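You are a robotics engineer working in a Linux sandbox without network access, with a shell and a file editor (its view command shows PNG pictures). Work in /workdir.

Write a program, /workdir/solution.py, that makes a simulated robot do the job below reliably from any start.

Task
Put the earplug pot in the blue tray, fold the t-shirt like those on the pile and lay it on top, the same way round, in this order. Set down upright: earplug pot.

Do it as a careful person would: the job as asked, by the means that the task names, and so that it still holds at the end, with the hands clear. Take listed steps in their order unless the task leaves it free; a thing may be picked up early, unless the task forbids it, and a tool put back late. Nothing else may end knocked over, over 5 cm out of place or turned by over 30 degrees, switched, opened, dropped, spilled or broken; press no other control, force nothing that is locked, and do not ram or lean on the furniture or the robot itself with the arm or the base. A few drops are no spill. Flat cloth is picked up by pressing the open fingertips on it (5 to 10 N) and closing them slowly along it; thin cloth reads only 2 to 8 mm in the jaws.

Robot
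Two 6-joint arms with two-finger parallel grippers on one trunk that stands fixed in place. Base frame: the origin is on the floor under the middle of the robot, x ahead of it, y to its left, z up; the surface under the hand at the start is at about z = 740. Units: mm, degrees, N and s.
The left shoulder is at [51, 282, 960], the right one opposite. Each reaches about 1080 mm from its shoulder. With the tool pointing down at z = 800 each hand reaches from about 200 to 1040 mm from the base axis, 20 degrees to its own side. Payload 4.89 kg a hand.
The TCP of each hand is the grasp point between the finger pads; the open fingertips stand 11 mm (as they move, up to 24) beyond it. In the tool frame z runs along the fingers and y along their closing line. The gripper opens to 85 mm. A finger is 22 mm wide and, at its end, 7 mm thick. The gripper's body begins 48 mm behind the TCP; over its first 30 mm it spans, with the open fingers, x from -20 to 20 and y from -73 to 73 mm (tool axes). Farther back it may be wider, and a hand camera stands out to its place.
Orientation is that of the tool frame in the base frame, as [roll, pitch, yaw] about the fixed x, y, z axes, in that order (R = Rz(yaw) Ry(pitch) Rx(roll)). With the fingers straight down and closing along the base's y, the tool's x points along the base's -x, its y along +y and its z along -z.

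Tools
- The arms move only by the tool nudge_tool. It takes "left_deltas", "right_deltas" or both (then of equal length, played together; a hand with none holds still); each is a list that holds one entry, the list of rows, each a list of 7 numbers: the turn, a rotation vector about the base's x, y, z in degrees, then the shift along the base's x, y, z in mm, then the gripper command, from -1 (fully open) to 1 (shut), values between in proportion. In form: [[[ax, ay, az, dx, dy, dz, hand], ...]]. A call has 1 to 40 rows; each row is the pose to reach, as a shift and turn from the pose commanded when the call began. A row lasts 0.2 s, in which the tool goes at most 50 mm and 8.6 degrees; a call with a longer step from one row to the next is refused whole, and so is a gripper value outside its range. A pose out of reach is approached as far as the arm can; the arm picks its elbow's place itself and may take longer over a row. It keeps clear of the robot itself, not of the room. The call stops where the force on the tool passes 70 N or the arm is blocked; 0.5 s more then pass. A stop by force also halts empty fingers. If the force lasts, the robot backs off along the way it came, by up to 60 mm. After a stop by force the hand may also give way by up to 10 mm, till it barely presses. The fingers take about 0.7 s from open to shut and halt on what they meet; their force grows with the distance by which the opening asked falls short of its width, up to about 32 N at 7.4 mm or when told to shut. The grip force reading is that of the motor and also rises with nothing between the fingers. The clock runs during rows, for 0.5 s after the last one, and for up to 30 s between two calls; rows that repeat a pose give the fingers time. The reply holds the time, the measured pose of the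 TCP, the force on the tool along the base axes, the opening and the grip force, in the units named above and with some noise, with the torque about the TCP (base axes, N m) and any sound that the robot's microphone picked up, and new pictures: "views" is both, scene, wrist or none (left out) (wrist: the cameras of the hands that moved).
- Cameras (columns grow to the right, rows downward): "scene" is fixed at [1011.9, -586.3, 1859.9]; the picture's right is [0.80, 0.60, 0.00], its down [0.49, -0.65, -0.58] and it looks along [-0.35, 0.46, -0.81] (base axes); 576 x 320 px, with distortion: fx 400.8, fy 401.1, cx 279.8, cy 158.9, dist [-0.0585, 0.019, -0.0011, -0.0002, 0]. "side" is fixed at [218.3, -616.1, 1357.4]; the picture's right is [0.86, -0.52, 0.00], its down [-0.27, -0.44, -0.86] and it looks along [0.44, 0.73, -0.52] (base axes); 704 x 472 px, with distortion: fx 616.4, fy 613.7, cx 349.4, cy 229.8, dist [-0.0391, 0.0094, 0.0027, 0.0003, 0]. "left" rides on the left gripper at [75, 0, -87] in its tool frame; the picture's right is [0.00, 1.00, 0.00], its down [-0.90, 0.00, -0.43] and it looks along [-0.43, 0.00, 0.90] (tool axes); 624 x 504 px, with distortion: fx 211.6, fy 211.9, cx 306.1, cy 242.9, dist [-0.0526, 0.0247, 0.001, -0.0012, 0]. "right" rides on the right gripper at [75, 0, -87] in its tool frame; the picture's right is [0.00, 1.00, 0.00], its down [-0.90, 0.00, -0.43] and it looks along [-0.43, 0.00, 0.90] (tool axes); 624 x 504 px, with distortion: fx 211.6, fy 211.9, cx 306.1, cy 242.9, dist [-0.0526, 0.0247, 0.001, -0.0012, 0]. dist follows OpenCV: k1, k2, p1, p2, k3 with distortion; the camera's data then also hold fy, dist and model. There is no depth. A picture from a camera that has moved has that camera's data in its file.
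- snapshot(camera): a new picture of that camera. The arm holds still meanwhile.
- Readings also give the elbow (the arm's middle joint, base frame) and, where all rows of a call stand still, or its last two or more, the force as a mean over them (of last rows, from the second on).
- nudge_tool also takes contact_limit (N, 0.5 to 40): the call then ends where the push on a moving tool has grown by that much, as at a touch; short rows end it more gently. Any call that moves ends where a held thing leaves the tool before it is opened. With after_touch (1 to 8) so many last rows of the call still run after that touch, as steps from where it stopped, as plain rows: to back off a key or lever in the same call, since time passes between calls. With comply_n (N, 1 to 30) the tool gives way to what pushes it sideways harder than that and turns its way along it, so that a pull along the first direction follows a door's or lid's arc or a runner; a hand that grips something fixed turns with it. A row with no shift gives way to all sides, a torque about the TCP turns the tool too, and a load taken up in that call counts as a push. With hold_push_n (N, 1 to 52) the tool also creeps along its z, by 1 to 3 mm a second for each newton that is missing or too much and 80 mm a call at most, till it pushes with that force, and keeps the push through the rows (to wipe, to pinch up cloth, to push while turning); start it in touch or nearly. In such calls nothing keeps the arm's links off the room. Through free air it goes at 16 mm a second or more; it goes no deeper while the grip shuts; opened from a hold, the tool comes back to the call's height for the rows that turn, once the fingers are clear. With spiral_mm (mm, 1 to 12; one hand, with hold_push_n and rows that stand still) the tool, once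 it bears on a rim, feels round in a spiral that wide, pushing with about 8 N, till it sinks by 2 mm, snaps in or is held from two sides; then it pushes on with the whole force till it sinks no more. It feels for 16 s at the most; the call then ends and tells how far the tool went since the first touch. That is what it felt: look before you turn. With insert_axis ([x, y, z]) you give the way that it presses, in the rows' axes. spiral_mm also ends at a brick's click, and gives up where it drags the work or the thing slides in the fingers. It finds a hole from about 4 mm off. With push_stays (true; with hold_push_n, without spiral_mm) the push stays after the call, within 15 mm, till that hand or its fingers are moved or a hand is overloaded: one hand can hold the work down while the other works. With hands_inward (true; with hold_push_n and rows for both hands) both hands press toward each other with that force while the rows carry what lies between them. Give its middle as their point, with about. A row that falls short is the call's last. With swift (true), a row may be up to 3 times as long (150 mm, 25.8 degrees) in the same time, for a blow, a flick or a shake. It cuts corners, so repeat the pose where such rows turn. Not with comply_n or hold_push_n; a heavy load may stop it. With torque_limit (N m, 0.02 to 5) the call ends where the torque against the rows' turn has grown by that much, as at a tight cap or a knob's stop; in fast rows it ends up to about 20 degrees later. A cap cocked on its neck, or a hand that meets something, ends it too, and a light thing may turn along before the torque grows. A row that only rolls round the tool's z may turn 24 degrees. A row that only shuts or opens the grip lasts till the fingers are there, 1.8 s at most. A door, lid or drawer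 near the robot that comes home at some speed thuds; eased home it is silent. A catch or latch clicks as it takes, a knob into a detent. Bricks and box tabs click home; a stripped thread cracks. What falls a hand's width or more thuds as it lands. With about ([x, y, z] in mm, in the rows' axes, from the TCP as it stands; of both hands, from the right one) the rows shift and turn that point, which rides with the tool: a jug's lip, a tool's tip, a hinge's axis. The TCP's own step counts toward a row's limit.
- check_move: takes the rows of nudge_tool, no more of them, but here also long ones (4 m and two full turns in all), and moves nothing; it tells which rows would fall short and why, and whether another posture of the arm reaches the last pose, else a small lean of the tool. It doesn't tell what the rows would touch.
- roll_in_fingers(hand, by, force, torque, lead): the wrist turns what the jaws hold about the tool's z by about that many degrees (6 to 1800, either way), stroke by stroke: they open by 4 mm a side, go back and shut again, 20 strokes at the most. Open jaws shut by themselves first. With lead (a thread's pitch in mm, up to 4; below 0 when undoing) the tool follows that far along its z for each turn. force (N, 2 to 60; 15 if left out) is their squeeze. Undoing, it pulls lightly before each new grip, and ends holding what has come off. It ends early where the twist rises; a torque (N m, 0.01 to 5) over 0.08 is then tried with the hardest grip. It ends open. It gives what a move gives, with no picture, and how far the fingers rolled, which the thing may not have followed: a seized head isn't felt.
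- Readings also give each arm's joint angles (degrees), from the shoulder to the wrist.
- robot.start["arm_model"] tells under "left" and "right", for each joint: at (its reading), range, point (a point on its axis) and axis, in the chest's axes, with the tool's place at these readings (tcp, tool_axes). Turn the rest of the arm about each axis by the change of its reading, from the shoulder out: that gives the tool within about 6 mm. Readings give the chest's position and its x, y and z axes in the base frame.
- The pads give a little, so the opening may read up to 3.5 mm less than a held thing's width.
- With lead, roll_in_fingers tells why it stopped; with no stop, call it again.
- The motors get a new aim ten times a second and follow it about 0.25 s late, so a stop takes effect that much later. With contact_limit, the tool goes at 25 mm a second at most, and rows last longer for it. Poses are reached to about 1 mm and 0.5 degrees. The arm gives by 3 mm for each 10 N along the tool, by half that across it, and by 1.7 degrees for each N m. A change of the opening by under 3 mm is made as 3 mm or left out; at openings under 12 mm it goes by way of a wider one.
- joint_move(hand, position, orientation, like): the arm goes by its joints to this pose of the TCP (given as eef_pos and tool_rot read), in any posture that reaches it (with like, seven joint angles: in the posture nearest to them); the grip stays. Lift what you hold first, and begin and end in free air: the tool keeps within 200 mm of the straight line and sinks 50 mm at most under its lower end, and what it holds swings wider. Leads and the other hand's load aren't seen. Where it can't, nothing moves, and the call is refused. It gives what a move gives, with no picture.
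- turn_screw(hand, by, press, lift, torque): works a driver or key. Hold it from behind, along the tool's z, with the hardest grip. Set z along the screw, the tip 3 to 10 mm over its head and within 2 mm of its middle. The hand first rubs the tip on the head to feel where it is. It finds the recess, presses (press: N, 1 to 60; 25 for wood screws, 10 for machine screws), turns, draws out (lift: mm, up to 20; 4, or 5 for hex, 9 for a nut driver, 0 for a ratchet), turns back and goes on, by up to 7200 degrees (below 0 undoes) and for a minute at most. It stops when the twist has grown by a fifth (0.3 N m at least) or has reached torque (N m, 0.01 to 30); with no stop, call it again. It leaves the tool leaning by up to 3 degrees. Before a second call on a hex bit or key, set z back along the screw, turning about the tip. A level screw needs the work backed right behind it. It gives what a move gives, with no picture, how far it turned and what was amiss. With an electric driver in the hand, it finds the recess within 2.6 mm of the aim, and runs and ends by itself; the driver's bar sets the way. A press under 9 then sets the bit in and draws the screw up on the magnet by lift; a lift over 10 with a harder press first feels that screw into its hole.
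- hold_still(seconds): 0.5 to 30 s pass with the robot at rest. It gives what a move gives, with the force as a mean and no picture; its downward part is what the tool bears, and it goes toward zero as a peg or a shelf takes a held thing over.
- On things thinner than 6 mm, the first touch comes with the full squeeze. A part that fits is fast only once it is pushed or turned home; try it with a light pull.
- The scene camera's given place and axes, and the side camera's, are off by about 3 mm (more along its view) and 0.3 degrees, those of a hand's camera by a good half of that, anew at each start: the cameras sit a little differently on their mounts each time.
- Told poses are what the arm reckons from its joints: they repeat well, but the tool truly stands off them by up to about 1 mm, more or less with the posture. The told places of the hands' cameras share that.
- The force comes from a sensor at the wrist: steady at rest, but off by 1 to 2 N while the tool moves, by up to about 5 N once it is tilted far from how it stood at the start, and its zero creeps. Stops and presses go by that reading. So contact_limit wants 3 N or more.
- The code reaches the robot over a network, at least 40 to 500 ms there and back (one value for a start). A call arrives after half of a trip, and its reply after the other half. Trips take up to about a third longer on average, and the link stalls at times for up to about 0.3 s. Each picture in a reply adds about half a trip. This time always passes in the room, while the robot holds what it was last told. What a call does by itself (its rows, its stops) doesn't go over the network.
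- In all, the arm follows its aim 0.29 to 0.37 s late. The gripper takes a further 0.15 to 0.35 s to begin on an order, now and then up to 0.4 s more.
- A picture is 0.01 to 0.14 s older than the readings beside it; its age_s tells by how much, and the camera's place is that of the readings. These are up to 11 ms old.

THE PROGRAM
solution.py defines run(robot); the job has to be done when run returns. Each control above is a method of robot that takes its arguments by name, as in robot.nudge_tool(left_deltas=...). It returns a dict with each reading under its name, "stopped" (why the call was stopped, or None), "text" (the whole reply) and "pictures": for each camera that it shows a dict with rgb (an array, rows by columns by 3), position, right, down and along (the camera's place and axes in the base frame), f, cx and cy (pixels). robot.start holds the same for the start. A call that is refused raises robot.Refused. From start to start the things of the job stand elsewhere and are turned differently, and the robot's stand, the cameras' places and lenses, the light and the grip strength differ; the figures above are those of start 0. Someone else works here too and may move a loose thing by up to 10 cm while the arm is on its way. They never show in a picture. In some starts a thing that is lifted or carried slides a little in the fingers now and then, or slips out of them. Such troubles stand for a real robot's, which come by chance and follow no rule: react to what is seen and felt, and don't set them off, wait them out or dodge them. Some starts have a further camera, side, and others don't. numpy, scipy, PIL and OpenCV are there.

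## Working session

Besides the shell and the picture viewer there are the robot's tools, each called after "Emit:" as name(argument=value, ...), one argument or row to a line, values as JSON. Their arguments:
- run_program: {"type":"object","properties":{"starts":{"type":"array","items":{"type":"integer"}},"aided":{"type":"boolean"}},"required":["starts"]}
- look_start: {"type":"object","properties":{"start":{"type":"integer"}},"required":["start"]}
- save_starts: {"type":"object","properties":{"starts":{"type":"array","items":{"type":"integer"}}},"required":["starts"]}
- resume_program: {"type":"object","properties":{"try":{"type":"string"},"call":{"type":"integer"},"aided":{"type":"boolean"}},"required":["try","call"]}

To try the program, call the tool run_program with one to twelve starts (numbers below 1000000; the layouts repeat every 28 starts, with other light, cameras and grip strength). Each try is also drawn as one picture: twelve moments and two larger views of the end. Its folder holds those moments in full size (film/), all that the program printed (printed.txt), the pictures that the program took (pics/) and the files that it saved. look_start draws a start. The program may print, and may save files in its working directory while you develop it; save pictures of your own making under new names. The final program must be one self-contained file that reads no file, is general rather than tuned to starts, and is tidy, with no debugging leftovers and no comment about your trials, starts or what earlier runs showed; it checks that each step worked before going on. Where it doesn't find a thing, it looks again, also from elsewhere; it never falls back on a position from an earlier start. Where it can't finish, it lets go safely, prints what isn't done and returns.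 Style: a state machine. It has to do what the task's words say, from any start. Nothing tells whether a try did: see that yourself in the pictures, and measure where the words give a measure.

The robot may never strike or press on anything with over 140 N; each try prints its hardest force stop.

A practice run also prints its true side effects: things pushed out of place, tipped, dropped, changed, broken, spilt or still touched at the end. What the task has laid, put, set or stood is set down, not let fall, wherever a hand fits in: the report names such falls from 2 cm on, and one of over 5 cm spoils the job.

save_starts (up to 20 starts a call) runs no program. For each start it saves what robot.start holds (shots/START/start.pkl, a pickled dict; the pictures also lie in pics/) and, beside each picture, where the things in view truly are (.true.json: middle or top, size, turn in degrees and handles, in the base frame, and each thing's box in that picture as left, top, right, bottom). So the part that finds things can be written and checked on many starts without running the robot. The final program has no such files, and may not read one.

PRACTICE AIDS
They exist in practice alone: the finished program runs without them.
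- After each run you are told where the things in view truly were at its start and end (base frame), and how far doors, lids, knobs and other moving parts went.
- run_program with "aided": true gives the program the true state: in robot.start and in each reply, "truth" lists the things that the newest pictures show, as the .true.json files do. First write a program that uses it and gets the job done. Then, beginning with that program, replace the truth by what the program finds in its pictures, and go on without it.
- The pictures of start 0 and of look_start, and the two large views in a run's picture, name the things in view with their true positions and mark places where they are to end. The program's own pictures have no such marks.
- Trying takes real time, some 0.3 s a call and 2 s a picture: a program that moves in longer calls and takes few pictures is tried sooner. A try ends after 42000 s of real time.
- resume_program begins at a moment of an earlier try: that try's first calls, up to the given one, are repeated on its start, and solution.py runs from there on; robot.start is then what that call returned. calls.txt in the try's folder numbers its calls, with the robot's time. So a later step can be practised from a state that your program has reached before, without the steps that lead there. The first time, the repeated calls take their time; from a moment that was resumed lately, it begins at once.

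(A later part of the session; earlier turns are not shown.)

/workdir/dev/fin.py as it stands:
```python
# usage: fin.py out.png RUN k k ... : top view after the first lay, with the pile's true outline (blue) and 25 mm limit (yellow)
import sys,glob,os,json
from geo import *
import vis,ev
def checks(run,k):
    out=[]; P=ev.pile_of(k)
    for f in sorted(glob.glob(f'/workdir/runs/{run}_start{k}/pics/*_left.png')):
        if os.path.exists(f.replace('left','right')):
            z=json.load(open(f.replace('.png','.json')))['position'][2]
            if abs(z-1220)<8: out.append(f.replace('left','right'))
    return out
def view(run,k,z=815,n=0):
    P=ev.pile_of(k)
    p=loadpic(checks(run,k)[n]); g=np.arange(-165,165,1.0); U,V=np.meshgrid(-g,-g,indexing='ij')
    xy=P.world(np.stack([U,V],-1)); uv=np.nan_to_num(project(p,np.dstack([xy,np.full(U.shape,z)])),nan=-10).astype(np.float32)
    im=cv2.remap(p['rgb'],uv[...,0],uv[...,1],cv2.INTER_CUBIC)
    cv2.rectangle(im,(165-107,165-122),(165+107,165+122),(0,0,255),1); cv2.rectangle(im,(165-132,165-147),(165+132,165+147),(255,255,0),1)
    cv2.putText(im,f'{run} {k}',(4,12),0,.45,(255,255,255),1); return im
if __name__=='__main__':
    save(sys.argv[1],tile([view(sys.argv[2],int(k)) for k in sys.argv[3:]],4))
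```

Emit:
run_program(
  starts=[56,57,58,59,60,33,62,64,65,66,40,69],
  aided=true,
)

```text
start 56: the program ran to its end; ended at 137 s after 38 calls; force stops 0; side effects: none; picture: runs/017_start56/film.png
truly, at the start (base frame, mm): earplug pot middle [800.0, -77.0, 766.0], turned -107.0 degrees; tray top [749.0, -209.0, 744.0], turned -67.0 degrees; small t-shirt middle [587.0, 254.0, 742.0], its own corners (two of the hem, then the upper outer ends) [[340.0, 55.0, 742.0], [316.0, 419.0, 742.0], [695.0, 537.0, 743.0], [732.0, -11.0, 743.0]], the middle of its top edge [810.0, 270.0, 742.0], 100% lying open; folded t-shirt middle [497.0, -256.0, 792.0], turned -84.0 degrees; folded t-shirt middle [504.0, -244.0, 771.0], turned -83.0 degrees; folded t-shirt middle [499.0, -253.0, 750.0], turned -85.0 degrees; blue tray middle [749.0, -209.0, 757.0], turned -67.0 degrees
truly, at the end (base frame, mm): earplug pot middle [751.0, -214.0, 770.0], turned -118.0 degrees; tray top [749.0, -209.0, 744.0], turned -67.0 degrees; small t-shirt middle [491.0, -266.0, 814.0], its own corners (two of the hem, then the upper outer ends) [[581.0, -203.0, 814.0], [605.0, -323.0, 806.0], [543.0, -225.0, 807.0], [546.0, -299.0, 817.0]], the middle of its top edge [620.0, -262.0, 801.0], 29% lying open; folded t-shirt middle [497.0, -256.0, 792.0], turned -84.0 degrees; folded t-shirt middle [504.0, -244.0, 771.0], turned -83.0 degrees; folded t-shirt middle [499.0, -253.0, 750.0], turned -85.0 degrees; blue tray middle [749.0, -209.0, 757.0], turned -67.0 degrees
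Done.

start 57: the program ran to its end; ended at 140 s after 39 calls; force stops 0; side effects: none; picture: runs/017_start57/film.png
truly, at the start (base frame, mm): earplug pot middle [820.0, -6.0, 766.0], turned -150.0 degrees; tray top [698.0, -205.0, 744.0], turned -90.0 degrees; small t-shirt middle [680.0, 362.0, 742.0], its own corners (two of the hem, then the upper outer ends) [[417.0, 185.0, 742.0], [424.0, 549.0, 742.0], [813.0, 633.0, 743.0], [801.0, 85.0, 742.0]], the middle of its top edge [904.0, 357.0, 742.0], 100% lying open; folded t-shirt middle [482.0, -114.0, 792.0], turned -91.0 degrees; folded t-shirt middle [487.0, -108.0, 771.0], turned -90.0 degrees; folded t-shirt middle [480.0, -117.0, 750.0], turned -92.0 degrees; blue tray middle [698.0, -205.0, 757.0], turned -90.0 degrees
truly, at the end (base frame, mm): earplug pot middle [699.0, -206.0, 770.0], turned -149.0 degrees; tray top [698.0, -205.0, 744.0], turned -90.0 degrees; small t-shirt middle [475.0, -119.0, 815.0], its own corners (two of the hem, then the upper outer ends) [[570.0, -64.0, 817.0], [573.0, -195.0, 806.0], [539.0, -87.0, 814.0], [533.0, -157.0, 825.0]], the middle of its top edge [603.0, -121.0, 801.0], 29% lying open; folded t-shirt middle [482.0, -114.0, 792.0], turned -91.0 degrees; folded t-shirt middle [487.0, -108.0, 771.0], turned -90.0 degrees; folded t-shirt middle [480.0, -117.0, 750.0], turned -92.0 degrees; blue tray middle [698.0, -205.0, 757.0], turned -90.0 degrees
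Done.

start 58: the program ran to its end; ended at 147 s after 38 calls; force stops 0; side effects: none; picture: runs/017_start58/film.png
truly, at the start (base frame, mm): earplug pot middle [733.0, -162.0, 766.0], turned -133.0 degrees; tray top [772.0, -320.0, 744.0], turned -98.0 degrees; small t-shirt middle [638.0, 222.0, 742.0], its own corners (two of the hem, then the upper outer ends) [[378.0, 40.0, 742.0], [379.0, 405.0, 742.0], [765.0, 496.0, 743.0], [764.0, -53.0, 743.0]], the middle of its top edge [862.0, 221.0, 742.0], 100% lying open; folded t-shirt middle [511.0, -250.0, 792.0], turned -91.0 degrees; folded t-shirt middle [516.0, -244.0, 771.0], turned -90.0 degrees; folded t-shirt middle [510.0, -253.0, 750.0], turned -92.0 degrees; blue tray middle [772.0, -320.0, 757.0], turned -98.0 degrees
truly, at the end (base frame, mm): earplug pot middle [774.0, -323.0, 770.0], turned -132.0 degrees; tray top [772.0, -320.0, 744.0], turned -98.0 degrees; small t-shirt middle [498.0, -248.0, 815.0], its own corners (two of the hem, then the upper outer ends) [[600.0, -186.0, 807.0], [596.0, -314.0, 806.0], [556.0, -212.0, 809.0], [563.0, -264.0, 821.0]], the middle of its top edge [624.0, -239.0, 804.0], 30% lying open; folded t-shirt middle [511.0, -250.0, 792.0], turned -91.0 degrees; folded t-shirt middle [516.0, -244.0, 771.0], turned -90.0 degrees; folded t-shirt middle [510.0, -253.0, 750.0], turned -92.0 degrees; blue tray middle [772.0, -320.0, 757.0], turned -98.0 degrees
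Done.

start 59: the program ran to its end; ended at 139 s after 39 calls; force stops 0; side effects: none; picture: runs/017_start59/film.png
truly, at the start (base frame, mm): earplug pot middle [638.0, -101.0, 766.0], turned 96.0 degrees; tray top [863.0, -170.0, 744.0], turned -84.0 degrees; small t-shirt middle [686.0, 234.0, 742.0], its own corners (two of the hem, then the upper outer ends) [[418.0, 65.0, 742.0], [435.0, 429.0, 742.0], [826.0, 503.0, 743.0], [800.0, -46.0, 742.0]], the middle of its top edge [910.0, 224.0, 742.0], 100% lying open; folded t-shirt middle [521.0, -281.0, 792.0], turned -85.0 degrees; folded t-shirt middle [528.0, -271.0, 771.0], turned -84.0 degrees; folded t-shirt middle [524.0, -280.0, 750.0], turned -87.0 degrees; blue tray middle [863.0, -170.0, 757.0], turned -84.0 degrees
truly, at the end (base frame, mm): earplug pot middle [862.0, -172.0, 770.0], turned 77.0 degrees; tray top [863.0, -170.0, 744.0], turned -84.0 degrees; small t-shirt middle [519.0, -288.0, 814.0], its own corners (two of the hem, then the upper outer ends) [[610.0, -212.0, 807.0], [633.0, -337.0, 807.0], [575.0, -241.0, 811.0], [578.0, -322.0, 819.0]], the middle of its top edge [647.0, -290.0, 797.0], 29% lying open; folded t-shirt middle [521.0, -281.0, 792.0], turned -85.0 degrees; folded t-shirt middle [528.0, -271.0, 771.0], turned -84.0 degrees; folded t-shirt middle [524.0, -280.0, 750.0], turned -87.0 degrees
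Done.

start 60: the program ran to its end; ended at 133 s after 39 calls; force stops 0; side effects: none; picture: runs/017_start60/film.png
truly, at the start (base frame, mm): earplug pot middle [803.0, -99.0, 766.0], turned 36.0 degrees; tray top [819.0, -235.0, 744.0], turned -86.0 degrees; small t-shirt middle [669.0, 282.0, 742.0], its own corners (two of the hem, then the upper outer ends) [[400.0, 114.0, 742.0], [419.0, 478.0, 742.0], [810.0, 550.0, 743.0], [781.0, 2.0, 743.0]], the middle of its top edge [893.0, 271.0, 742.0], 100% lying open; folded t-shirt middle [547.0, -110.0, 792.0], turned -93.0 degrees; folded t-shirt middle [551.0, -106.0, 771.0], turned -92.0 degrees; folded t-shirt middle [545.0, -114.0, 750.0], turned -94.0 degrees; blue tray middle [819.0, -235.0, 757.0], turned -86.0 degrees
truly, at the end (base frame, mm): earplug pot middle [822.0, -236.0, 770.0], turned 36.0 degrees; tray top [819.0, -235.0, 744.0], turned -86.0 degrees; small t-shirt middle [537.0, -115.0, 815.0], its own corners (two of the hem, then the upper outer ends) [[620.0, -56.0, 806.0], [623.0, -177.0, 813.0], [599.0, -77.0, 812.0], [590.0, -159.0, 828.0]], the middle of its top edge [672.0, -138.0, 796.0], 30% lying open; folded t-shirt middle [547.0, -110.0, 792.0], turned -93.0 degrees; folded t-shirt middle [551.0, -106.0, 771.0], turned -92.0 degrees; folded t-shirt middle [545.0, -114.0, 750.0], turned -94.0 degrees; blue tray middle [819.0, -235.0, 757.0], turned -86.0 degrees
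Done.

start 33: the program ran to its end; ended at 169 s after 46 calls; force stops 0; side effects: none; picture: runs/017_start33/film.png
truly, at the start (base frame, mm): earplug pot middle [928.0, -233.0, 766.0], turned -62.0 degrees; tray top [754.0, -304.0, 744.0], turned 75.0 degrees; small t-shirt middle [633.0, 183.0, 742.0], its own corners (two of the hem, then the upper outer ends) [[367.0, 10.0, 742.0], [380.0, 374.0, 742.0], [770.0, 452.0, 743.0], [750.0, -96.0, 743.0]], the middle of its top edge [857.0, 174.0, 742.0], 100% lying open; folded t-shirt middle [520.0, -308.0, 792.0], turned -88.0 degrees; blue tray middle [754.0, -304.0, 757.0], turned 75.0 degrees; folded t-shirt middle [527.0, -300.0, 771.0], turned -87.0 degrees; folded t-shirt middle [520.0, -309.0, 750.0], turned -89.0 degrees
truly, at the end (base frame, mm): earplug pot middle [754.0, -306.0, 770.0], turned -62.0 degrees; tray top [754.0, -304.0, 744.0], turned 75.0 degrees; small t-shirt middle [541.0, -317.0, 816.0], its own corners (two of the hem, then the upper outer ends) [[644.0, -254.0, 807.0], [652.0, -367.0, 817.0], [633.0, -325.0, 811.0], [605.0, -337.0, 823.0]], the middle of its top edge [652.0, -344.0, 811.0], 27% lying open; folded t-shirt middle [520.0, -308.0, 792.0], turned -88.0 degrees; folded t-shirt middle [527.0, -300.0, 771.0], turned -87.0 degrees; folded t-shirt middle [520.0, -309.0, 750.0], turned -89.0 degrees; blue tray middle [754.0, -304.0, 757.0], turned 75.0 degrees
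Stopped: the t-shirt doesn't lie on the pile face up and the same way round
Not done: laying the t-shirt neatly on the pile.

start 62: the program ran to its end; ended at 136 s after 39 calls; force stops 0; side effects: none; picture: runs/017_start62/film.png
truly, at the start (base frame, mm): earplug pot middle [853.0, -108.0, 766.0], turned -40.0 degrees; tray top [770.0, -310.0, 744.0], turned -114.0 degrees; small t-shirt middle [709.0, 213.0, 742.0], its own corners (two of the hem, then the upper outer ends) [[448.0, 32.0, 742.0], [451.0, 397.0, 742.0], [838.0, 486.0, 743.0], [834.0, -62.0, 743.0]], the middle of its top edge [933.0, 211.0, 742.0], 100% lying open; folded t-shirt middle [528.0, -282.0, 792.0], turned -85.0 degrees; folded t-shirt middle [535.0, -271.0, 771.0], turned -83.0 degrees; blue tray middle [770.0, -310.0, 757.0], turned -114.0 degrees; folded t-shirt middle [530.0, -280.0, 750.0], turned -86.0 degrees
truly, at the end (base frame, mm): earplug pot middle [770.0, -313.0, 770.0], turned -40.0 degrees; tray top [770.0, -310.0, 744.0], turned -114.0 degrees; small t-shirt middle [502.0, -287.0, 814.0], its own corners (two of the hem, then the upper outer ends) [[587.0, -225.0, 807.0], [598.0, -354.0, 808.0], [558.0, -263.0, 807.0], [569.0, -304.0, 817.0]], the middle of its top edge [633.0, -263.0, 804.0], 30% lying open; folded t-shirt middle [528.0, -282.0, 792.0], turned -85.0 degrees; folded t-shirt middle [535.0, -271.0, 771.0], turned -83.0 degrees; folded t-shirt middle [530.0, -280.0, 750.0], turned -86.0 degrees; blue tray middle [770.0, -310.0, 757.0], turned -114.0 degrees
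Done.

start 64: the program ran to its end; ended at 158 s after 39 calls; force stops 0; side effects: none; picture: runs/017_start64/film.png
truly, at the start (base frame, mm): earplug pot middle [739.0, 54.0, 766.0], turned 106.0 degrees; tray top [910.0, -103.0, 744.0], turned -87.0 degrees; small t-shirt middle [759.0, 300.0, 742.0], its own corners (two of the hem, then the upper outer ends) [[499.0, 117.0, 742.0], [499.0, 482.0, 743.0], [886.0, 574.0, 743.0], [886.0, 25.0, 743.0]], the middle of its top edge [983.0, 300.0, 742.0], 100% lying open; folded t-shirt middle [645.0, -171.0, 792.0], turned -102.0 degrees; folded t-shirt middle [650.0, -176.0, 771.0], turned -101.0 degrees; folded t-shirt middle [644.0, -179.0, 750.0], turned -104.0 degrees; blue tray middle [910.0, -103.0, 757.0], turned -87.0 degrees
truly, at the end (base frame, mm): earplug pot middle [915.0, -105.0, 770.0], turned 91.0 degrees; tray top [910.0, -103.0, 744.0], turned -87.0 degrees; small t-shirt middle [635.0, -175.0, 814.0], its own corners (two of the hem, then the upper outer ends) [[735.0, -144.0, 822.0], [730.0, -260.0, 807.0], [699.0, -145.0, 817.0], [687.0, -215.0, 814.0]], the middle of its top edge [758.0, -200.0, 803.0], 28% lying open; folded t-shirt middle [645.0, -171.0, 792.0], turned -102.0 degrees; folded t-shirt middle [650.0, -176.0, 771.0], turned -101.0 degrees; folded t-shirt middle [644.0, -179.0, 750.0], turned -104.0 degrees; blue tray middle [910.0, -103.0, 757.0], turned -87.0 degrees
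Done.

start 65: the program ran to its end; ended at 130 s after 39 calls; force stops 0; side effects: none; picture: runs/017_start65/film.png
truly, at the start (base frame, mm): earplug pot middle [789.0, -69.0, 766.0], turned 152.0 degrees; tray top [771.0, -194.0, 744.0], turned -96.0 degrees; small t-shirt middle [595.0, 275.0, 742.0], its own corners (two of the hem, then the upper outer ends) [[325.0, 109.0, 742.0], [347.0, 473.0, 742.0], [738.0, 542.0, 743.0], [705.0, -6.0, 743.0]], the middle of its top edge [819.0, 262.0, 742.0], 100% lying open; folded t-shirt middle [501.0, -198.0, 792.0], turned -97.0 degrees; folded t-shirt middle [505.0, -198.0, 771.0], turned -96.0 degrees; folded t-shirt middle [499.0, -205.0, 750.0], turned -98.0 degrees; blue tray middle [771.0, -194.0, 757.0], turned -96.0 degrees
truly, at the end (base frame, mm): earplug pot middle [773.0, -192.0, 770.0], turned 112.0 degrees; tray top [771.0, -194.0, 744.0], turned -96.0 degrees; small t-shirt middle [494.0, -200.0, 814.0], its own corners (two of the hem, then the upper outer ends) [[598.0, -153.0, 812.0], [595.0, -274.0, 812.0], [555.0, -169.0, 807.0], [544.0, -237.0, 814.0]], the middle of its top edge [619.0, -219.0, 803.0], 29% lying open; folded t-shirt middle [501.0, -198.0, 792.0], turned -97.0 degrees; folded t-shirt middle [505.0, -198.0, 771.0], turned -96.0 degrees; folded t-shirt middle [499.0, -205.0, 750.0], turned -98.0 degrees; blue tray middle [771.0, -194.0, 757.0], turned -96.0 degrees
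Done.

start 66: the program ran to its end; ended at 137 s after 38 calls; force stops 0; side effects: none; picture: runs/017_start66/film.png
truly, at the start (base frame, mm): earplug pot middle [686.0, -187.0, 766.0], turned -9.0 degrees; tray top [916.0, -151.0, 744.0], turned 82.0 degrees; small t-shirt middle [685.0, 170.0, 742.0], its own corners (two of the hem, then the upper outer ends) [[437.0, -28.0, 742.0], [414.0, 336.0, 742.0], [794.0, 452.0, 743.0], [829.0, -96.0, 743.0]], the middle of its top edge [909.0, 184.0, 742.0], 100% lying open; folded t-shirt middle [585.0, -369.0, 792.0], turned -104.0 degrees; folded t-shirt middle [590.0, -372.0, 771.0], turned -103.0 degrees; folded t-shirt middle [583.0, -375.0, 750.0], turned -106.0 degrees; blue tray middle [916.0, -151.0, 757.0], turned 82.0 degrees
truly, at the end (base frame, mm): earplug pot middle [916.0, -152.0, 770.0], turned -9.0 degrees; tray top [916.0, -151.0, 744.0], turned 82.0 degrees; small t-shirt middle [574.0, -369.0, 814.0], its own corners (two of the hem, then the upper outer ends) [[684.0, -342.0, 809.0], [651.0, -449.0, 808.0], [637.0, -348.0, 807.0], [619.0, -413.0, 818.0]], the middle of its top edge [698.0, -394.0, 804.0], 29% lying open; folded t-shirt middle [585.0, -369.0, 792.0], turned -104.0 degrees; folded t-shirt middle [590.0, -372.0, 771.0], turned -103.0 degrees; folded t-shirt middle [583.0, -375.0, 750.0], turned -106.0 degrees
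Done.

start 40: the program ran to its end; ended at 139 s after 43 calls; force stops 0; side effects: none; picture: runs/017_start40/film.png
truly, at the start (base frame, mm): earplug pot middle [740.0, -71.0, 766.0], turned -66.0 degrees; tray top [849.0, -263.0, 744.0], turned -64.0 degrees; small t-shirt middle [683.0, 259.0, 742.0], its own corners (two of the hem, then the upper outer ends) [[410.0, 98.0, 742.0], [439.0, 462.0, 742.0], [832.0, 522.0, 743.0], [787.0, -25.0, 742.0]], the middle of its top edge [906.0, 241.0, 742.0], 100% lying open; folded t-shirt middle [574.0, -233.0, 792.0], turned -97.0 degrees; folded t-shirt middle [579.0, -233.0, 771.0], turned -96.0 degrees; folded t-shirt middle [573.0, -240.0, 750.0], turned -99.0 degrees; blue tray middle [849.0, -263.0, 757.0], turned -64.0 degrees
truly, at the end (base frame, mm): earplug pot middle [848.0, -261.0, 770.0], turned -65.0 degrees; tray top [849.0, -263.0, 744.0], turned -64.0 degrees; small t-shirt middle [572.0, -236.0, 815.0], its own corners (two of the hem, then the upper outer ends) [[678.0, -180.0, 810.0], [656.0, -325.0, 811.0], [645.0, -223.0, 808.0], [639.0, -264.0, 819.0]], the middle of its top edge [697.0, -248.0, 797.0], 29% lying open; folded t-shirt middle [574.0, -233.0, 792.0], turned -97.0 degrees; folded t-shirt middle [579.0, -233.0, 771.0], turned -96.0 degrees; folded t-shirt middle [573.0, -240.0, 750.0], turned -99.0 degrees; blue tray middle [849.0, -263.0, 757.0], turned -64.0 degrees
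Done.

start 69: the program ran to its end; ended at 138 s after 39 calls; force stops 0; side effects: none; picture: runs/017_start69/film.png
truly, at the start (base frame, mm): earplug pot middle [827.0, -234.0, 766.0], turned 160.0 degrees; tray top [824.0, -370.0, 744.0], turned -78.0 degrees; small t-shirt middle [689.0, 161.0, 742.0], its own corners (two of the hem, then the upper outer ends) [[430.0, -23.0, 742.0], [428.0, 342.0, 742.0], [815.0, 436.0, 743.0], [817.0, -113.0, 742.0]], the middle of its top edge [913.0, 162.0, 742.0], 100% lying open; folded t-shirt middle [588.0, -362.0, 792.0], turned -92.0 degrees; folded t-shirt middle [593.0, -358.0, 771.0], turned -91.0 degrees; folded t-shirt middle [587.0, -366.0, 750.0], turned -93.0 degrees
truly, at the end (base frame, mm): earplug pot middle [823.0, -370.0, 770.0], turned 169.0 degrees; tray top [824.0, -370.0, 744.0], turned -78.0 degrees; small t-shirt middle [584.0, -363.0, 815.0], its own corners (two of the hem, then the upper outer ends) [[690.0, -306.0, 807.0], [690.0, -423.0, 811.0], [645.0, -344.0, 808.0], [623.0, -410.0, 819.0]], the middle of its top edge [709.0, -371.0, 802.0], 28% lying open; folded t-shirt middle [588.0, -362.0, 792.0], turned -92.0 degrees; folded t-shirt middle [593.0, -358.0, 771.0], turned -91.0 degrees; folded t-shirt middle [587.0, -366.0, 750.0], turned -93.0 degrees; blue tray middle [824.0, -370.0, 757.0], turned -78.0 degrees
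Done.
```

```bash
cd /workdir/runs; sed -n '/== fold_side/,$p' 017_start33/log.txt | cut -c1-330 | head -90
```

```text
== fold_side
  t=30.6 (94) fold_side/pinch: l [709,-72,745] d[0,0,0] s704 F[-0.1,-0.2,0.3] w34.0 g0.0 | r [384,19,746] d[0,1,1] s431 F[0.6,0.2,0.1] w34.4 g0.1  
  t=34.0 (231) fold_side/pinch: l [718,-59,742] d[0,0,-3] s704 F[-1.1,-0.9,5.8] w3.6 g6.2 | r [385,33,742] d[0,-1,-3] s445 F[-0.6,-2.1,7.8] w4.0 g7.8  
  t=37.5 (417) fold_side/carry: l [728,193,757] d[0,1,-3] s576 F[-1.7,0.5,-0.4] w3.2 g4.4 | r [389,148,755] d[0,0,-3] s629 F[-1.3,0.4,0.5] w4.0 g7.7  
  t=42.0 (527) fold_side/release: l [729,218,804] d[0,-1,0] s570 F[-1.4,0.4,-0.7] w0.0 g25.2 | r [390,173,803] d[0,0,0] s652 F[-0.7,-0.8,0.0] w0.0 g27.1  
== check_side
  t=45.8 (540) see_cloth/look: l [636,183,1149] d[1,0,0] s620 F[0.1,0.1,-0.1] w85.2 g0.0 | r [563,-310,1049] d[0,0,0] s472 F[-0.2,0.3,-0.2] w85.2 g0.0  
side -1 [369.1, 186.7] -2.3 {-1: (96.9, 99.9, 102.3), 1: (180.5, 181.3, 271.1)} {right: 95.3, left: 102.5} ({cen: [632,211,744], cor: [[769,448,742],[379,370,742],[368,94,750],[843,74,745]], top: 764, own: [[373,156,753],[379,370,742],[769,448,742],[758,218,754]], nec: [854,169,742]})
== fold_side
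  t=50.2 (563) fold_side/pinch: l [727,422,745] d[0,0,0] s556 F[-0.2,-0.4,-0.1] w34.0 g0.0 | r [396,358,745] d[0,1,0] s738 F[-0.3,-0.1,0.4] w34.0 g0.1  
  t=53.6 (708) fold_side/pinch: l [735,409,742] d[0,0,-3] s564 F[-0.1,1.7,6.5] w4.4 g9.7 | r [396,343,743] d[0,0,-2] s724 F[-0.6,2.6,6.6] w3.6 g33.8  
  t=57.1 (871) fold_side/carry: l [725,148,766] d[0,0,-2] s641 F[0.6,-1.4,0.8] w4.0 g8.1 | r [390,227,756] d[0,0,-2] s556 F[1.4,0.7,1.4] w3.6 g33.3  
  t=61.8 (994) fold_side/release: l [724,123,813] d[0,0,0] s652 F[0.9,-1.5,0.3] w0.0 g26.9 | r [390,202,803] d[0,0,-1] s528 F[0.6,0.5,0.1] w0.0 g23.8  
== check_side
  t=65.5 (1006) see_cloth/look: l [634,179,1149] d[0,0,0] s620 F[-0.1,-0.3,0.2] w85.2 g0.0 | r [564,-310,1049] d[0,0,0] s472 F[-0.3,0.3,0.8] w84.8 g0.0  
side 1 [366.2, 188.3] -1.97 {-1: (98.7, 101.7, 103.3), 1: (96.7, 97.4, 95.6)} {right: 95.3, left: 102.5} ({cen: [628,178,747], cor: [[853,256,752],[374,284,753],[368,93,750],[843,78,744]], top: 782, own: [[372,156,753],[372,215,759],[751,127,772],[760,220,749]], nec: [852,174,742]})
== fold_half
  t=69.2 (1028) fold_half/pinch: l [377,261,747] d[0,0,0] s222 F[0.1,-0.4,0.1] w36.4 g0.0 | r [373,115,748] d[0,1,1] s501 F[0.3,-0.2,0.7] w36.4 g0.1  
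  t=72.5 (1168) fold_half/pinch: l [393,260,743] d[0,0,-4] s237 F[-1.3,-0.2,5.5] w6.0 g4.7 | r [390,114,744] d[1,0,-4] s508 F[-2.3,0.7,5.1] w4.4 g8.1  
  t=77.2 (1449) fold_half/carry: l [819,242,766] d[0,0,-2] s698 F[-0.4,0.3,0.5] w3.2 g33.7 | r [813,95,767] d[0,0,-1] s791 F[0.0,0.5,1.7] w4.4 g8.1  
  t=81.7 (1581) fold_half/release: l [828,242,819] d[0,0,-1] s709 F[-0.4,-0.1,0.4] w0.0 g24.6 | r [818,80,817] d[0,0,-1] s788 F[0.5,0.3,0.2] w0.0 g24.6  
== check_half
  t=85.2 (1593) see_cloth/look: l [792,172,1029] d[0,0,0] s702 F[-0.3,0.0,-0.1] w85.2 g0.1 | r [563,-309,1049] d[0,0,0] s472 F[0.3,0.1,-0.5] w85.2 g0.0  
pack [742.1, 169.6] 0.17 (249.3, 200.0) 0.92 ({cen: [732,172,753], cor: [[858,81,744],[862,261,748],[622,267,754],[628,74,753]], top: 779, own: [[836,137,746],[835,211,746],[777,126,756],[773,220,745]], nec: [864,176,742]})
folded True
== turn_round
  t=90.1 (1620) turn_round: l [743,170,749] d[1,0,0] s616 F[-0.1,-0.5,0.4] w85.2 g0.0  
  t=97.2 (1998) turn_round: l [673,130,735] d[0,0,-14] s566 F[0.2,-0.3,5.5] w86.0 g2.2 FAIL 
  t=100.3 (2061) see_cloth/look: l [727,130,1027] d[0,0,-2] s658 F[-0.2,-0.1,0.0] w85.2 g0.0 | r [564,-310,1049] d[1,0,0] s472 F[0.4,0.4,0.0] w85.2 g0.0  
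pack [668.2, 130.1] 176.7 (252.1, 197.5) 0.91 ({cen: [683,131,752], cor: [[792,222,754],[566,232,743],[547,52,748],[788,31,755]], top: 777, own: [[579,170,745],[581,104,747],[639,178,755],[640,87,745]], nec: [551,137,742]})
== turn_round
== lift_pack
pile [518.6, -309.6] 3.3 (235.0, 207.1) 802.0 True
  t=104.0 (2088) lift_pack/pinch: l [783,202,751] d[0,1,-1] s665 F[-0.1,0.3,0.7] w49.6 g0.0 | r [774,46,753] d[0,0,1] s742 F[0.0,0.4,1.0] w50.0 g0.0  
  t=107.9 (2352) lift_pack/pinch: l [761,203,748] d[1,-1,-4] s642 F[1.5,-1.3,6.1] w8.0 g30.4 | r [751,49,749] d[0,2,-4] s723 F[1.9,0.9,5.5] w8.0 g11.9  
  t=110.6 (2506) lift_pack/carry: l [647,210,979] d[-2,0,-3] s567 F[0.0,-0.2,-0.2] w7.2 g27.6 | r [639,54,980] d[0,0,-2] s657 F[0.7,0.6,-0.1] w7.6 g11.0  
hanging ({cen: [636,136,890], cor: [[653,229,998],[595,231,802],[574,59,811],[645,37,967]], top: 1008, own: [[623,184,789],[625,93,789],[635,186,837],[647,92,837]], nec: [638,143,751]})
== lay_pack
  t=116.2 (2757) lay_pack/carry: l [650,-219,1052] d[-1,0,-1] s788 F[0.2,-2.0,-0.2] w7.2 g27.3 | r [660,-383,1051] d[0,0,-1] s551 F[-0.3,3.0,-0.1] w7.6 g10.5  
hanging ({cen: [653,-302,960], cor: [[671,-400,1009],[660,-204,1006],[609,-203,870],[614,-403,871]], top: 1076, own: [[643,-251,860],[646,-371,855],[641,-279,887],[665,-340,914]], nec: [663,-292,824]})
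  t=117.2 (2803) lay_pack/carry: l [650,-219,1040] d[231,14,214] s608 F[0.1,-2.7,-0.8] w7.2 g27.4 | r [661,-384,1031] d[232,13,205] s180 F[-0.3,2.2,1.1] w7.6 g10.2 FAIL  left hand out of reach, approached as far as the arm can: row 1 (row 1: joint 3 at its end (1 is at the shoulder); short by 10.0 mm and 2.0 degrees)
hanging ({cen: [654,-299,944], cor: [[673,-399,989],[660,-202,994],[608,-198,859],[618,-395,849]], top: 1063, own: [[644,-244,847],[649,-368,834],[641,-280,865],[654,-334,897]], nec: [666,-282,808]})
  t=127.5 (3236) lay_pack/carry: l [762,204,760] d[1,0,3] s641 F[-0.1,0.2,7.1] w7.6 g28.2 | r [751,48,758] d[0,0,1] s722 F[-1.1,0.3,3.5] w7.6 g10.6  
hanging ({cen: [719,129,756], cor: [[772,231,743],[650,242,744],[621,27,748],[789,54,750]], top: 796, own: [[650,186,746],[629,69,749],[657,139,743],[690,100,746]], nec: [630,142,742]})
  t=133.9 (3387) carry/release: l [767,203,812] d[-1,-1,-2] s648 F[0.2,0.2,-0.2] w0.0 g27.5 | r [757,38,809] d[0,0,-1] s721 F[-0.4,0.3,0.0] w0.0 g27.0  
  t=137.4 (3397) see_cloth/look: l [723,131,1029] d[0,0,0] s655 F[0.2,0.2,-0.3] w85.2 g0.0 | r [563,-310,1049] d[-1,0,0] s473 F[0.0,0.3,0.2] w85.2 g0.0  
pack [709.4, 130.1] 175.2 (172.8, 213.4) 0.90 ({cen: [719,128,759], cor: [[796,56,757],[772,230,747],[649,241,761],[621,27,747]], top: 800, own: [[649,187,746],[629,69,748],[656,138,743],[690,100,746]], nec: [629,142,742]})
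== turn_round
== lift_pack
pile [518.5, -309.7] 3.3 (234.7, 207.3) 802.0 True
  t=141.1 (3417) lift_pack/pinch: l [788,202,752] d[0,0,0] s669 F[0.3,0.4,1.9] w50.0 g0.5 | r [775,46,752] d[0,0,0] s742 F[0.1,0.7,2.0] w50.0 g0.1  
  t=145.0 (3535) lift_pack/pinch: l [766,204,754] d[1,0,2] s646 F[1.8,-0.7,6.0] w8.0 g14.6 | r [752,50,751] d[0,1,-1] s723 F[1.9,0.6,5.5] w8.4 g33.7  
  t=147.4 (3602) lift_pack/carry: l [651,213,900] d[-2,0,-2] s548 F[0.0,-0.2,-0.2] w7.2 g12.2 | r [639,57,900] d[-1,-1,-3] s641 F[0.5,0.6,0.4] w8.0 g31.9  
hanging ({cen: [643,128,828], cor: [[704,220,772],[654,236,913],[575,32,765],[612,27,773]], top: 929, own: [[645,172,746],[604,65,744],[640,121,747],[645,89,780]], nec: [618,130,742]})
== lay_pack
  t=152.9 (3742) lay_pack/carry: l [651,-220,973] d[0,0,0] s781 F[0.0,-1.0,-0.6] w7.2 g12.0 | r [661,-383,973] d[0,1,0] s518 F[-0.1,1.6,0.5] w8.0 g31.9  
hanging ({cen: [659,-308,890], cor: [[692,-398,784],[674,-213,892],[630,-208,915],[643,-433,823]], top: 999, own: [[659,-260,783],[678,-347,780],[656,-319,801],[675,-327,827]], nec: [687,-341,778]})
  t=157.0 (3851) lay_pack/carry: l [459,-231,826] d[0,0,0] s624 F[0.1,-2.3,-0.4] w7.2 g12.6 | r [468,-395,827] d[0,0,1] s220 F[1.5,2.0,-0.8] w7.6 g31.4  
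hanging ({cen: [542,-317,818], cor: [[656,-399,823],[638,-202,799],[452,-209,837],[457,-407,845]], top: 848, own: [[644,-254,807],[651,-367,819],[632,-325,811],[604,-337,824]], nec: [651,-344,813]})
  t=163.9 (3938) lay_pack/release: l [413,-233,875] d[0,0,0] s607 F[0.2,-1.4,-0.7] w0.0 g24.7 | r [422,-397,876] d[0,0,0] s179 F[0.2,-0.3,-0.8] w0.0 g27.2  
== check_pile
  t=167.4 (3947) check_pile/look: l [640,182,1109] d[0,0,0] s602 F[0.1,0.0,0.1] w85.2 g0.1 | r [564,-310,1048] d[0,-1,-1] s472 F[-0.8,0.1,-0.3] w85.2 g0.0  
Traceback (most recent call last):
  File "solution.py", line 1252, in new
    try: r = old(self, *a, **k)
             ~~~^^^^^^^^^^^^^^^
  File "solution.py", line 1179, in check_pile
    raise Unfinished("the t-shirt doesn't lie on the pile face up and the same way round")
<run_path>.Unfinished: the t-shirt doesn't lie on the pile face up and the same way round

== let_go
  t=168.9 (3949) let_go: l [641,182,1109] d[0,0,0] s602 F[0.0,0.0,-0.3] w85.2 g0.0 | r [564,-310,1049] d[0,0,0] s472 F[-1.0,0.2,-0.4] w85.2 g0.0  
```

```bash
cd /workdir/dev; python fin.py o.png 017 56 57 58 59 60 33 62 64 65 66 40 69; python ev.py 017 56 57 58 59 60 33 62 64 65 66 40 69; grep -h '^final' ../runs/017_*/log.txt | cut -c1-75
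```

```text
56 seen [-3. -7.] cen [-7. -9.] neck [122. -19.] top 835 cor [[-117, -97, 832], [105, -122, 796], [109, 96, 809], [-113, 90, 818]] hem [[89, 44], [100, -78]]
57 seen [-3. -3.] cen [-7. -5.] neck [121.  -5.] top 835 cor [[-115, -97, 831], [115, -111, 805], [102, 107, 805], [-117, 91, 823]] hem [[87, 52], [92, -79]]
58 seen [-0. -3.] cen [-13.   2.] neck [113.  13.] top 839 cor [[-121, -99, 833], [109, -90, 810], [88, 125, 805], [-121, 87, 824]] hem [[88, 66], [86, -63]]
59 seen [-0. -5.] cen [-3. -7.] neck [125. -20.] top 837 cor [[-113, -98, 832], [117, -116, 800], [113, 95, 806], [-110, 91, 820]] hem [[95, 61], [107, -66]]
60 seen [-4. -3.] cen [-10.  -6.] neck [126. -21.] top 837 cor [[-125, -95, 834], [110, -113, 790], [126, 84, 808], [-120, 92, 825]] hem [[70, 58], [79, -63]]
62 seen [-5. -2.] cen [-26.  -3.] neck [106.  10.] top 836 cor [[-135, -96, 827], [100, -107, 805], [89, 114, 807], [-141, 93, 827]] hem [[64, 52], [63, -78]]
64 seen [-2. -3.] cen [-9. -6.] neck [117.  -5.] top 836 cor [[-119, -97, 834], [111, -109, 817], [102, 98, 810], [-119, 91, 832]] hem [[82, 45], [102, -69]]
65 seen [-3. -1.] cen [-7. -3.] neck [120.  -6.] top 835 cor [[-117, -96, 821], [114, -112, 811], [111, 96, 817], [-117, 94, 822]] hem [[91, 56], [103, -64]]
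66 seen [-4. -4.] cen [-11.  -3.] neck [116.   3.] top 837 cor [[-119, -97, 823], [113, -102, 811], [102, 107, 815], [-119, 92, 824]] hem [[90, 50], [83, -62]]
40 seen [ 0. -2.] cen [-2. -3.] neck [124.   0.] top 837 cor [[-111, -93, 828], [118, -115, 808], [109, 113, 809], [-113, 94, 815]] hem [[97, 65], [93, -81]]
69 seen [ 0. -2.] cen [-5. -1.] neck [120.  -5.] top 837 cor [[-115, -91, 829], [107, -117, 809], [113, 100, 816], [-111, 99, 822]] hem [[99, 59], [103, -57]]
final [[-0.7, 11.4], [7.6, 9.8]] [18.4, 0.5] 2.2 True ({cen: [572,-236,815]
final [[2.9, 19.5], [4.1, -4.6]] [12.9, -11.1] -2.8 True ({cen: [491,-266,8
final [[3.2, 10.7], [8.2, -0.0]] [14.2, -2.4] -0.16 True ({cen: [475,-119,8
final [[6.2, 3.0], [5.4, 15.4]] [3.3, 9.0] 2.9 True ({cen: [498,-248,815], 
final [[-0.6, 11.3], [3.6, 4.6]] [17.0, -13.6] -3.0 True ({cen: [519,-288,8
final [[10.1, 9.5], [9.5, -0.8]] [21.6, -14.2] -5.3 True ({cen: [537,-115,8
final [[24.3, 7.7], [0.2, 7.5]] [-1.0, 6.0] 1.95 True ({cen: [502,-287,814]
final [[5.4, 7.7], [4.5, -0.9]] [6.8, -1.5] -0.68 True ({cen: [635,-175,814
final [[2.7, 13.3], [6.8, 2.0]] [13.3, -4.3] -1.12 True ({cen: [494,-200,81
final [[6.4, 4.6], [6.7, 3.8]] [7.3, 1.5] 3.4 True ({cen: [574,-369,814], c
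final [[-1.0, 11.4], [7.1, 1.2]] [15.0, 1.1] -1.92 True ({cen: [584,-363,81
```

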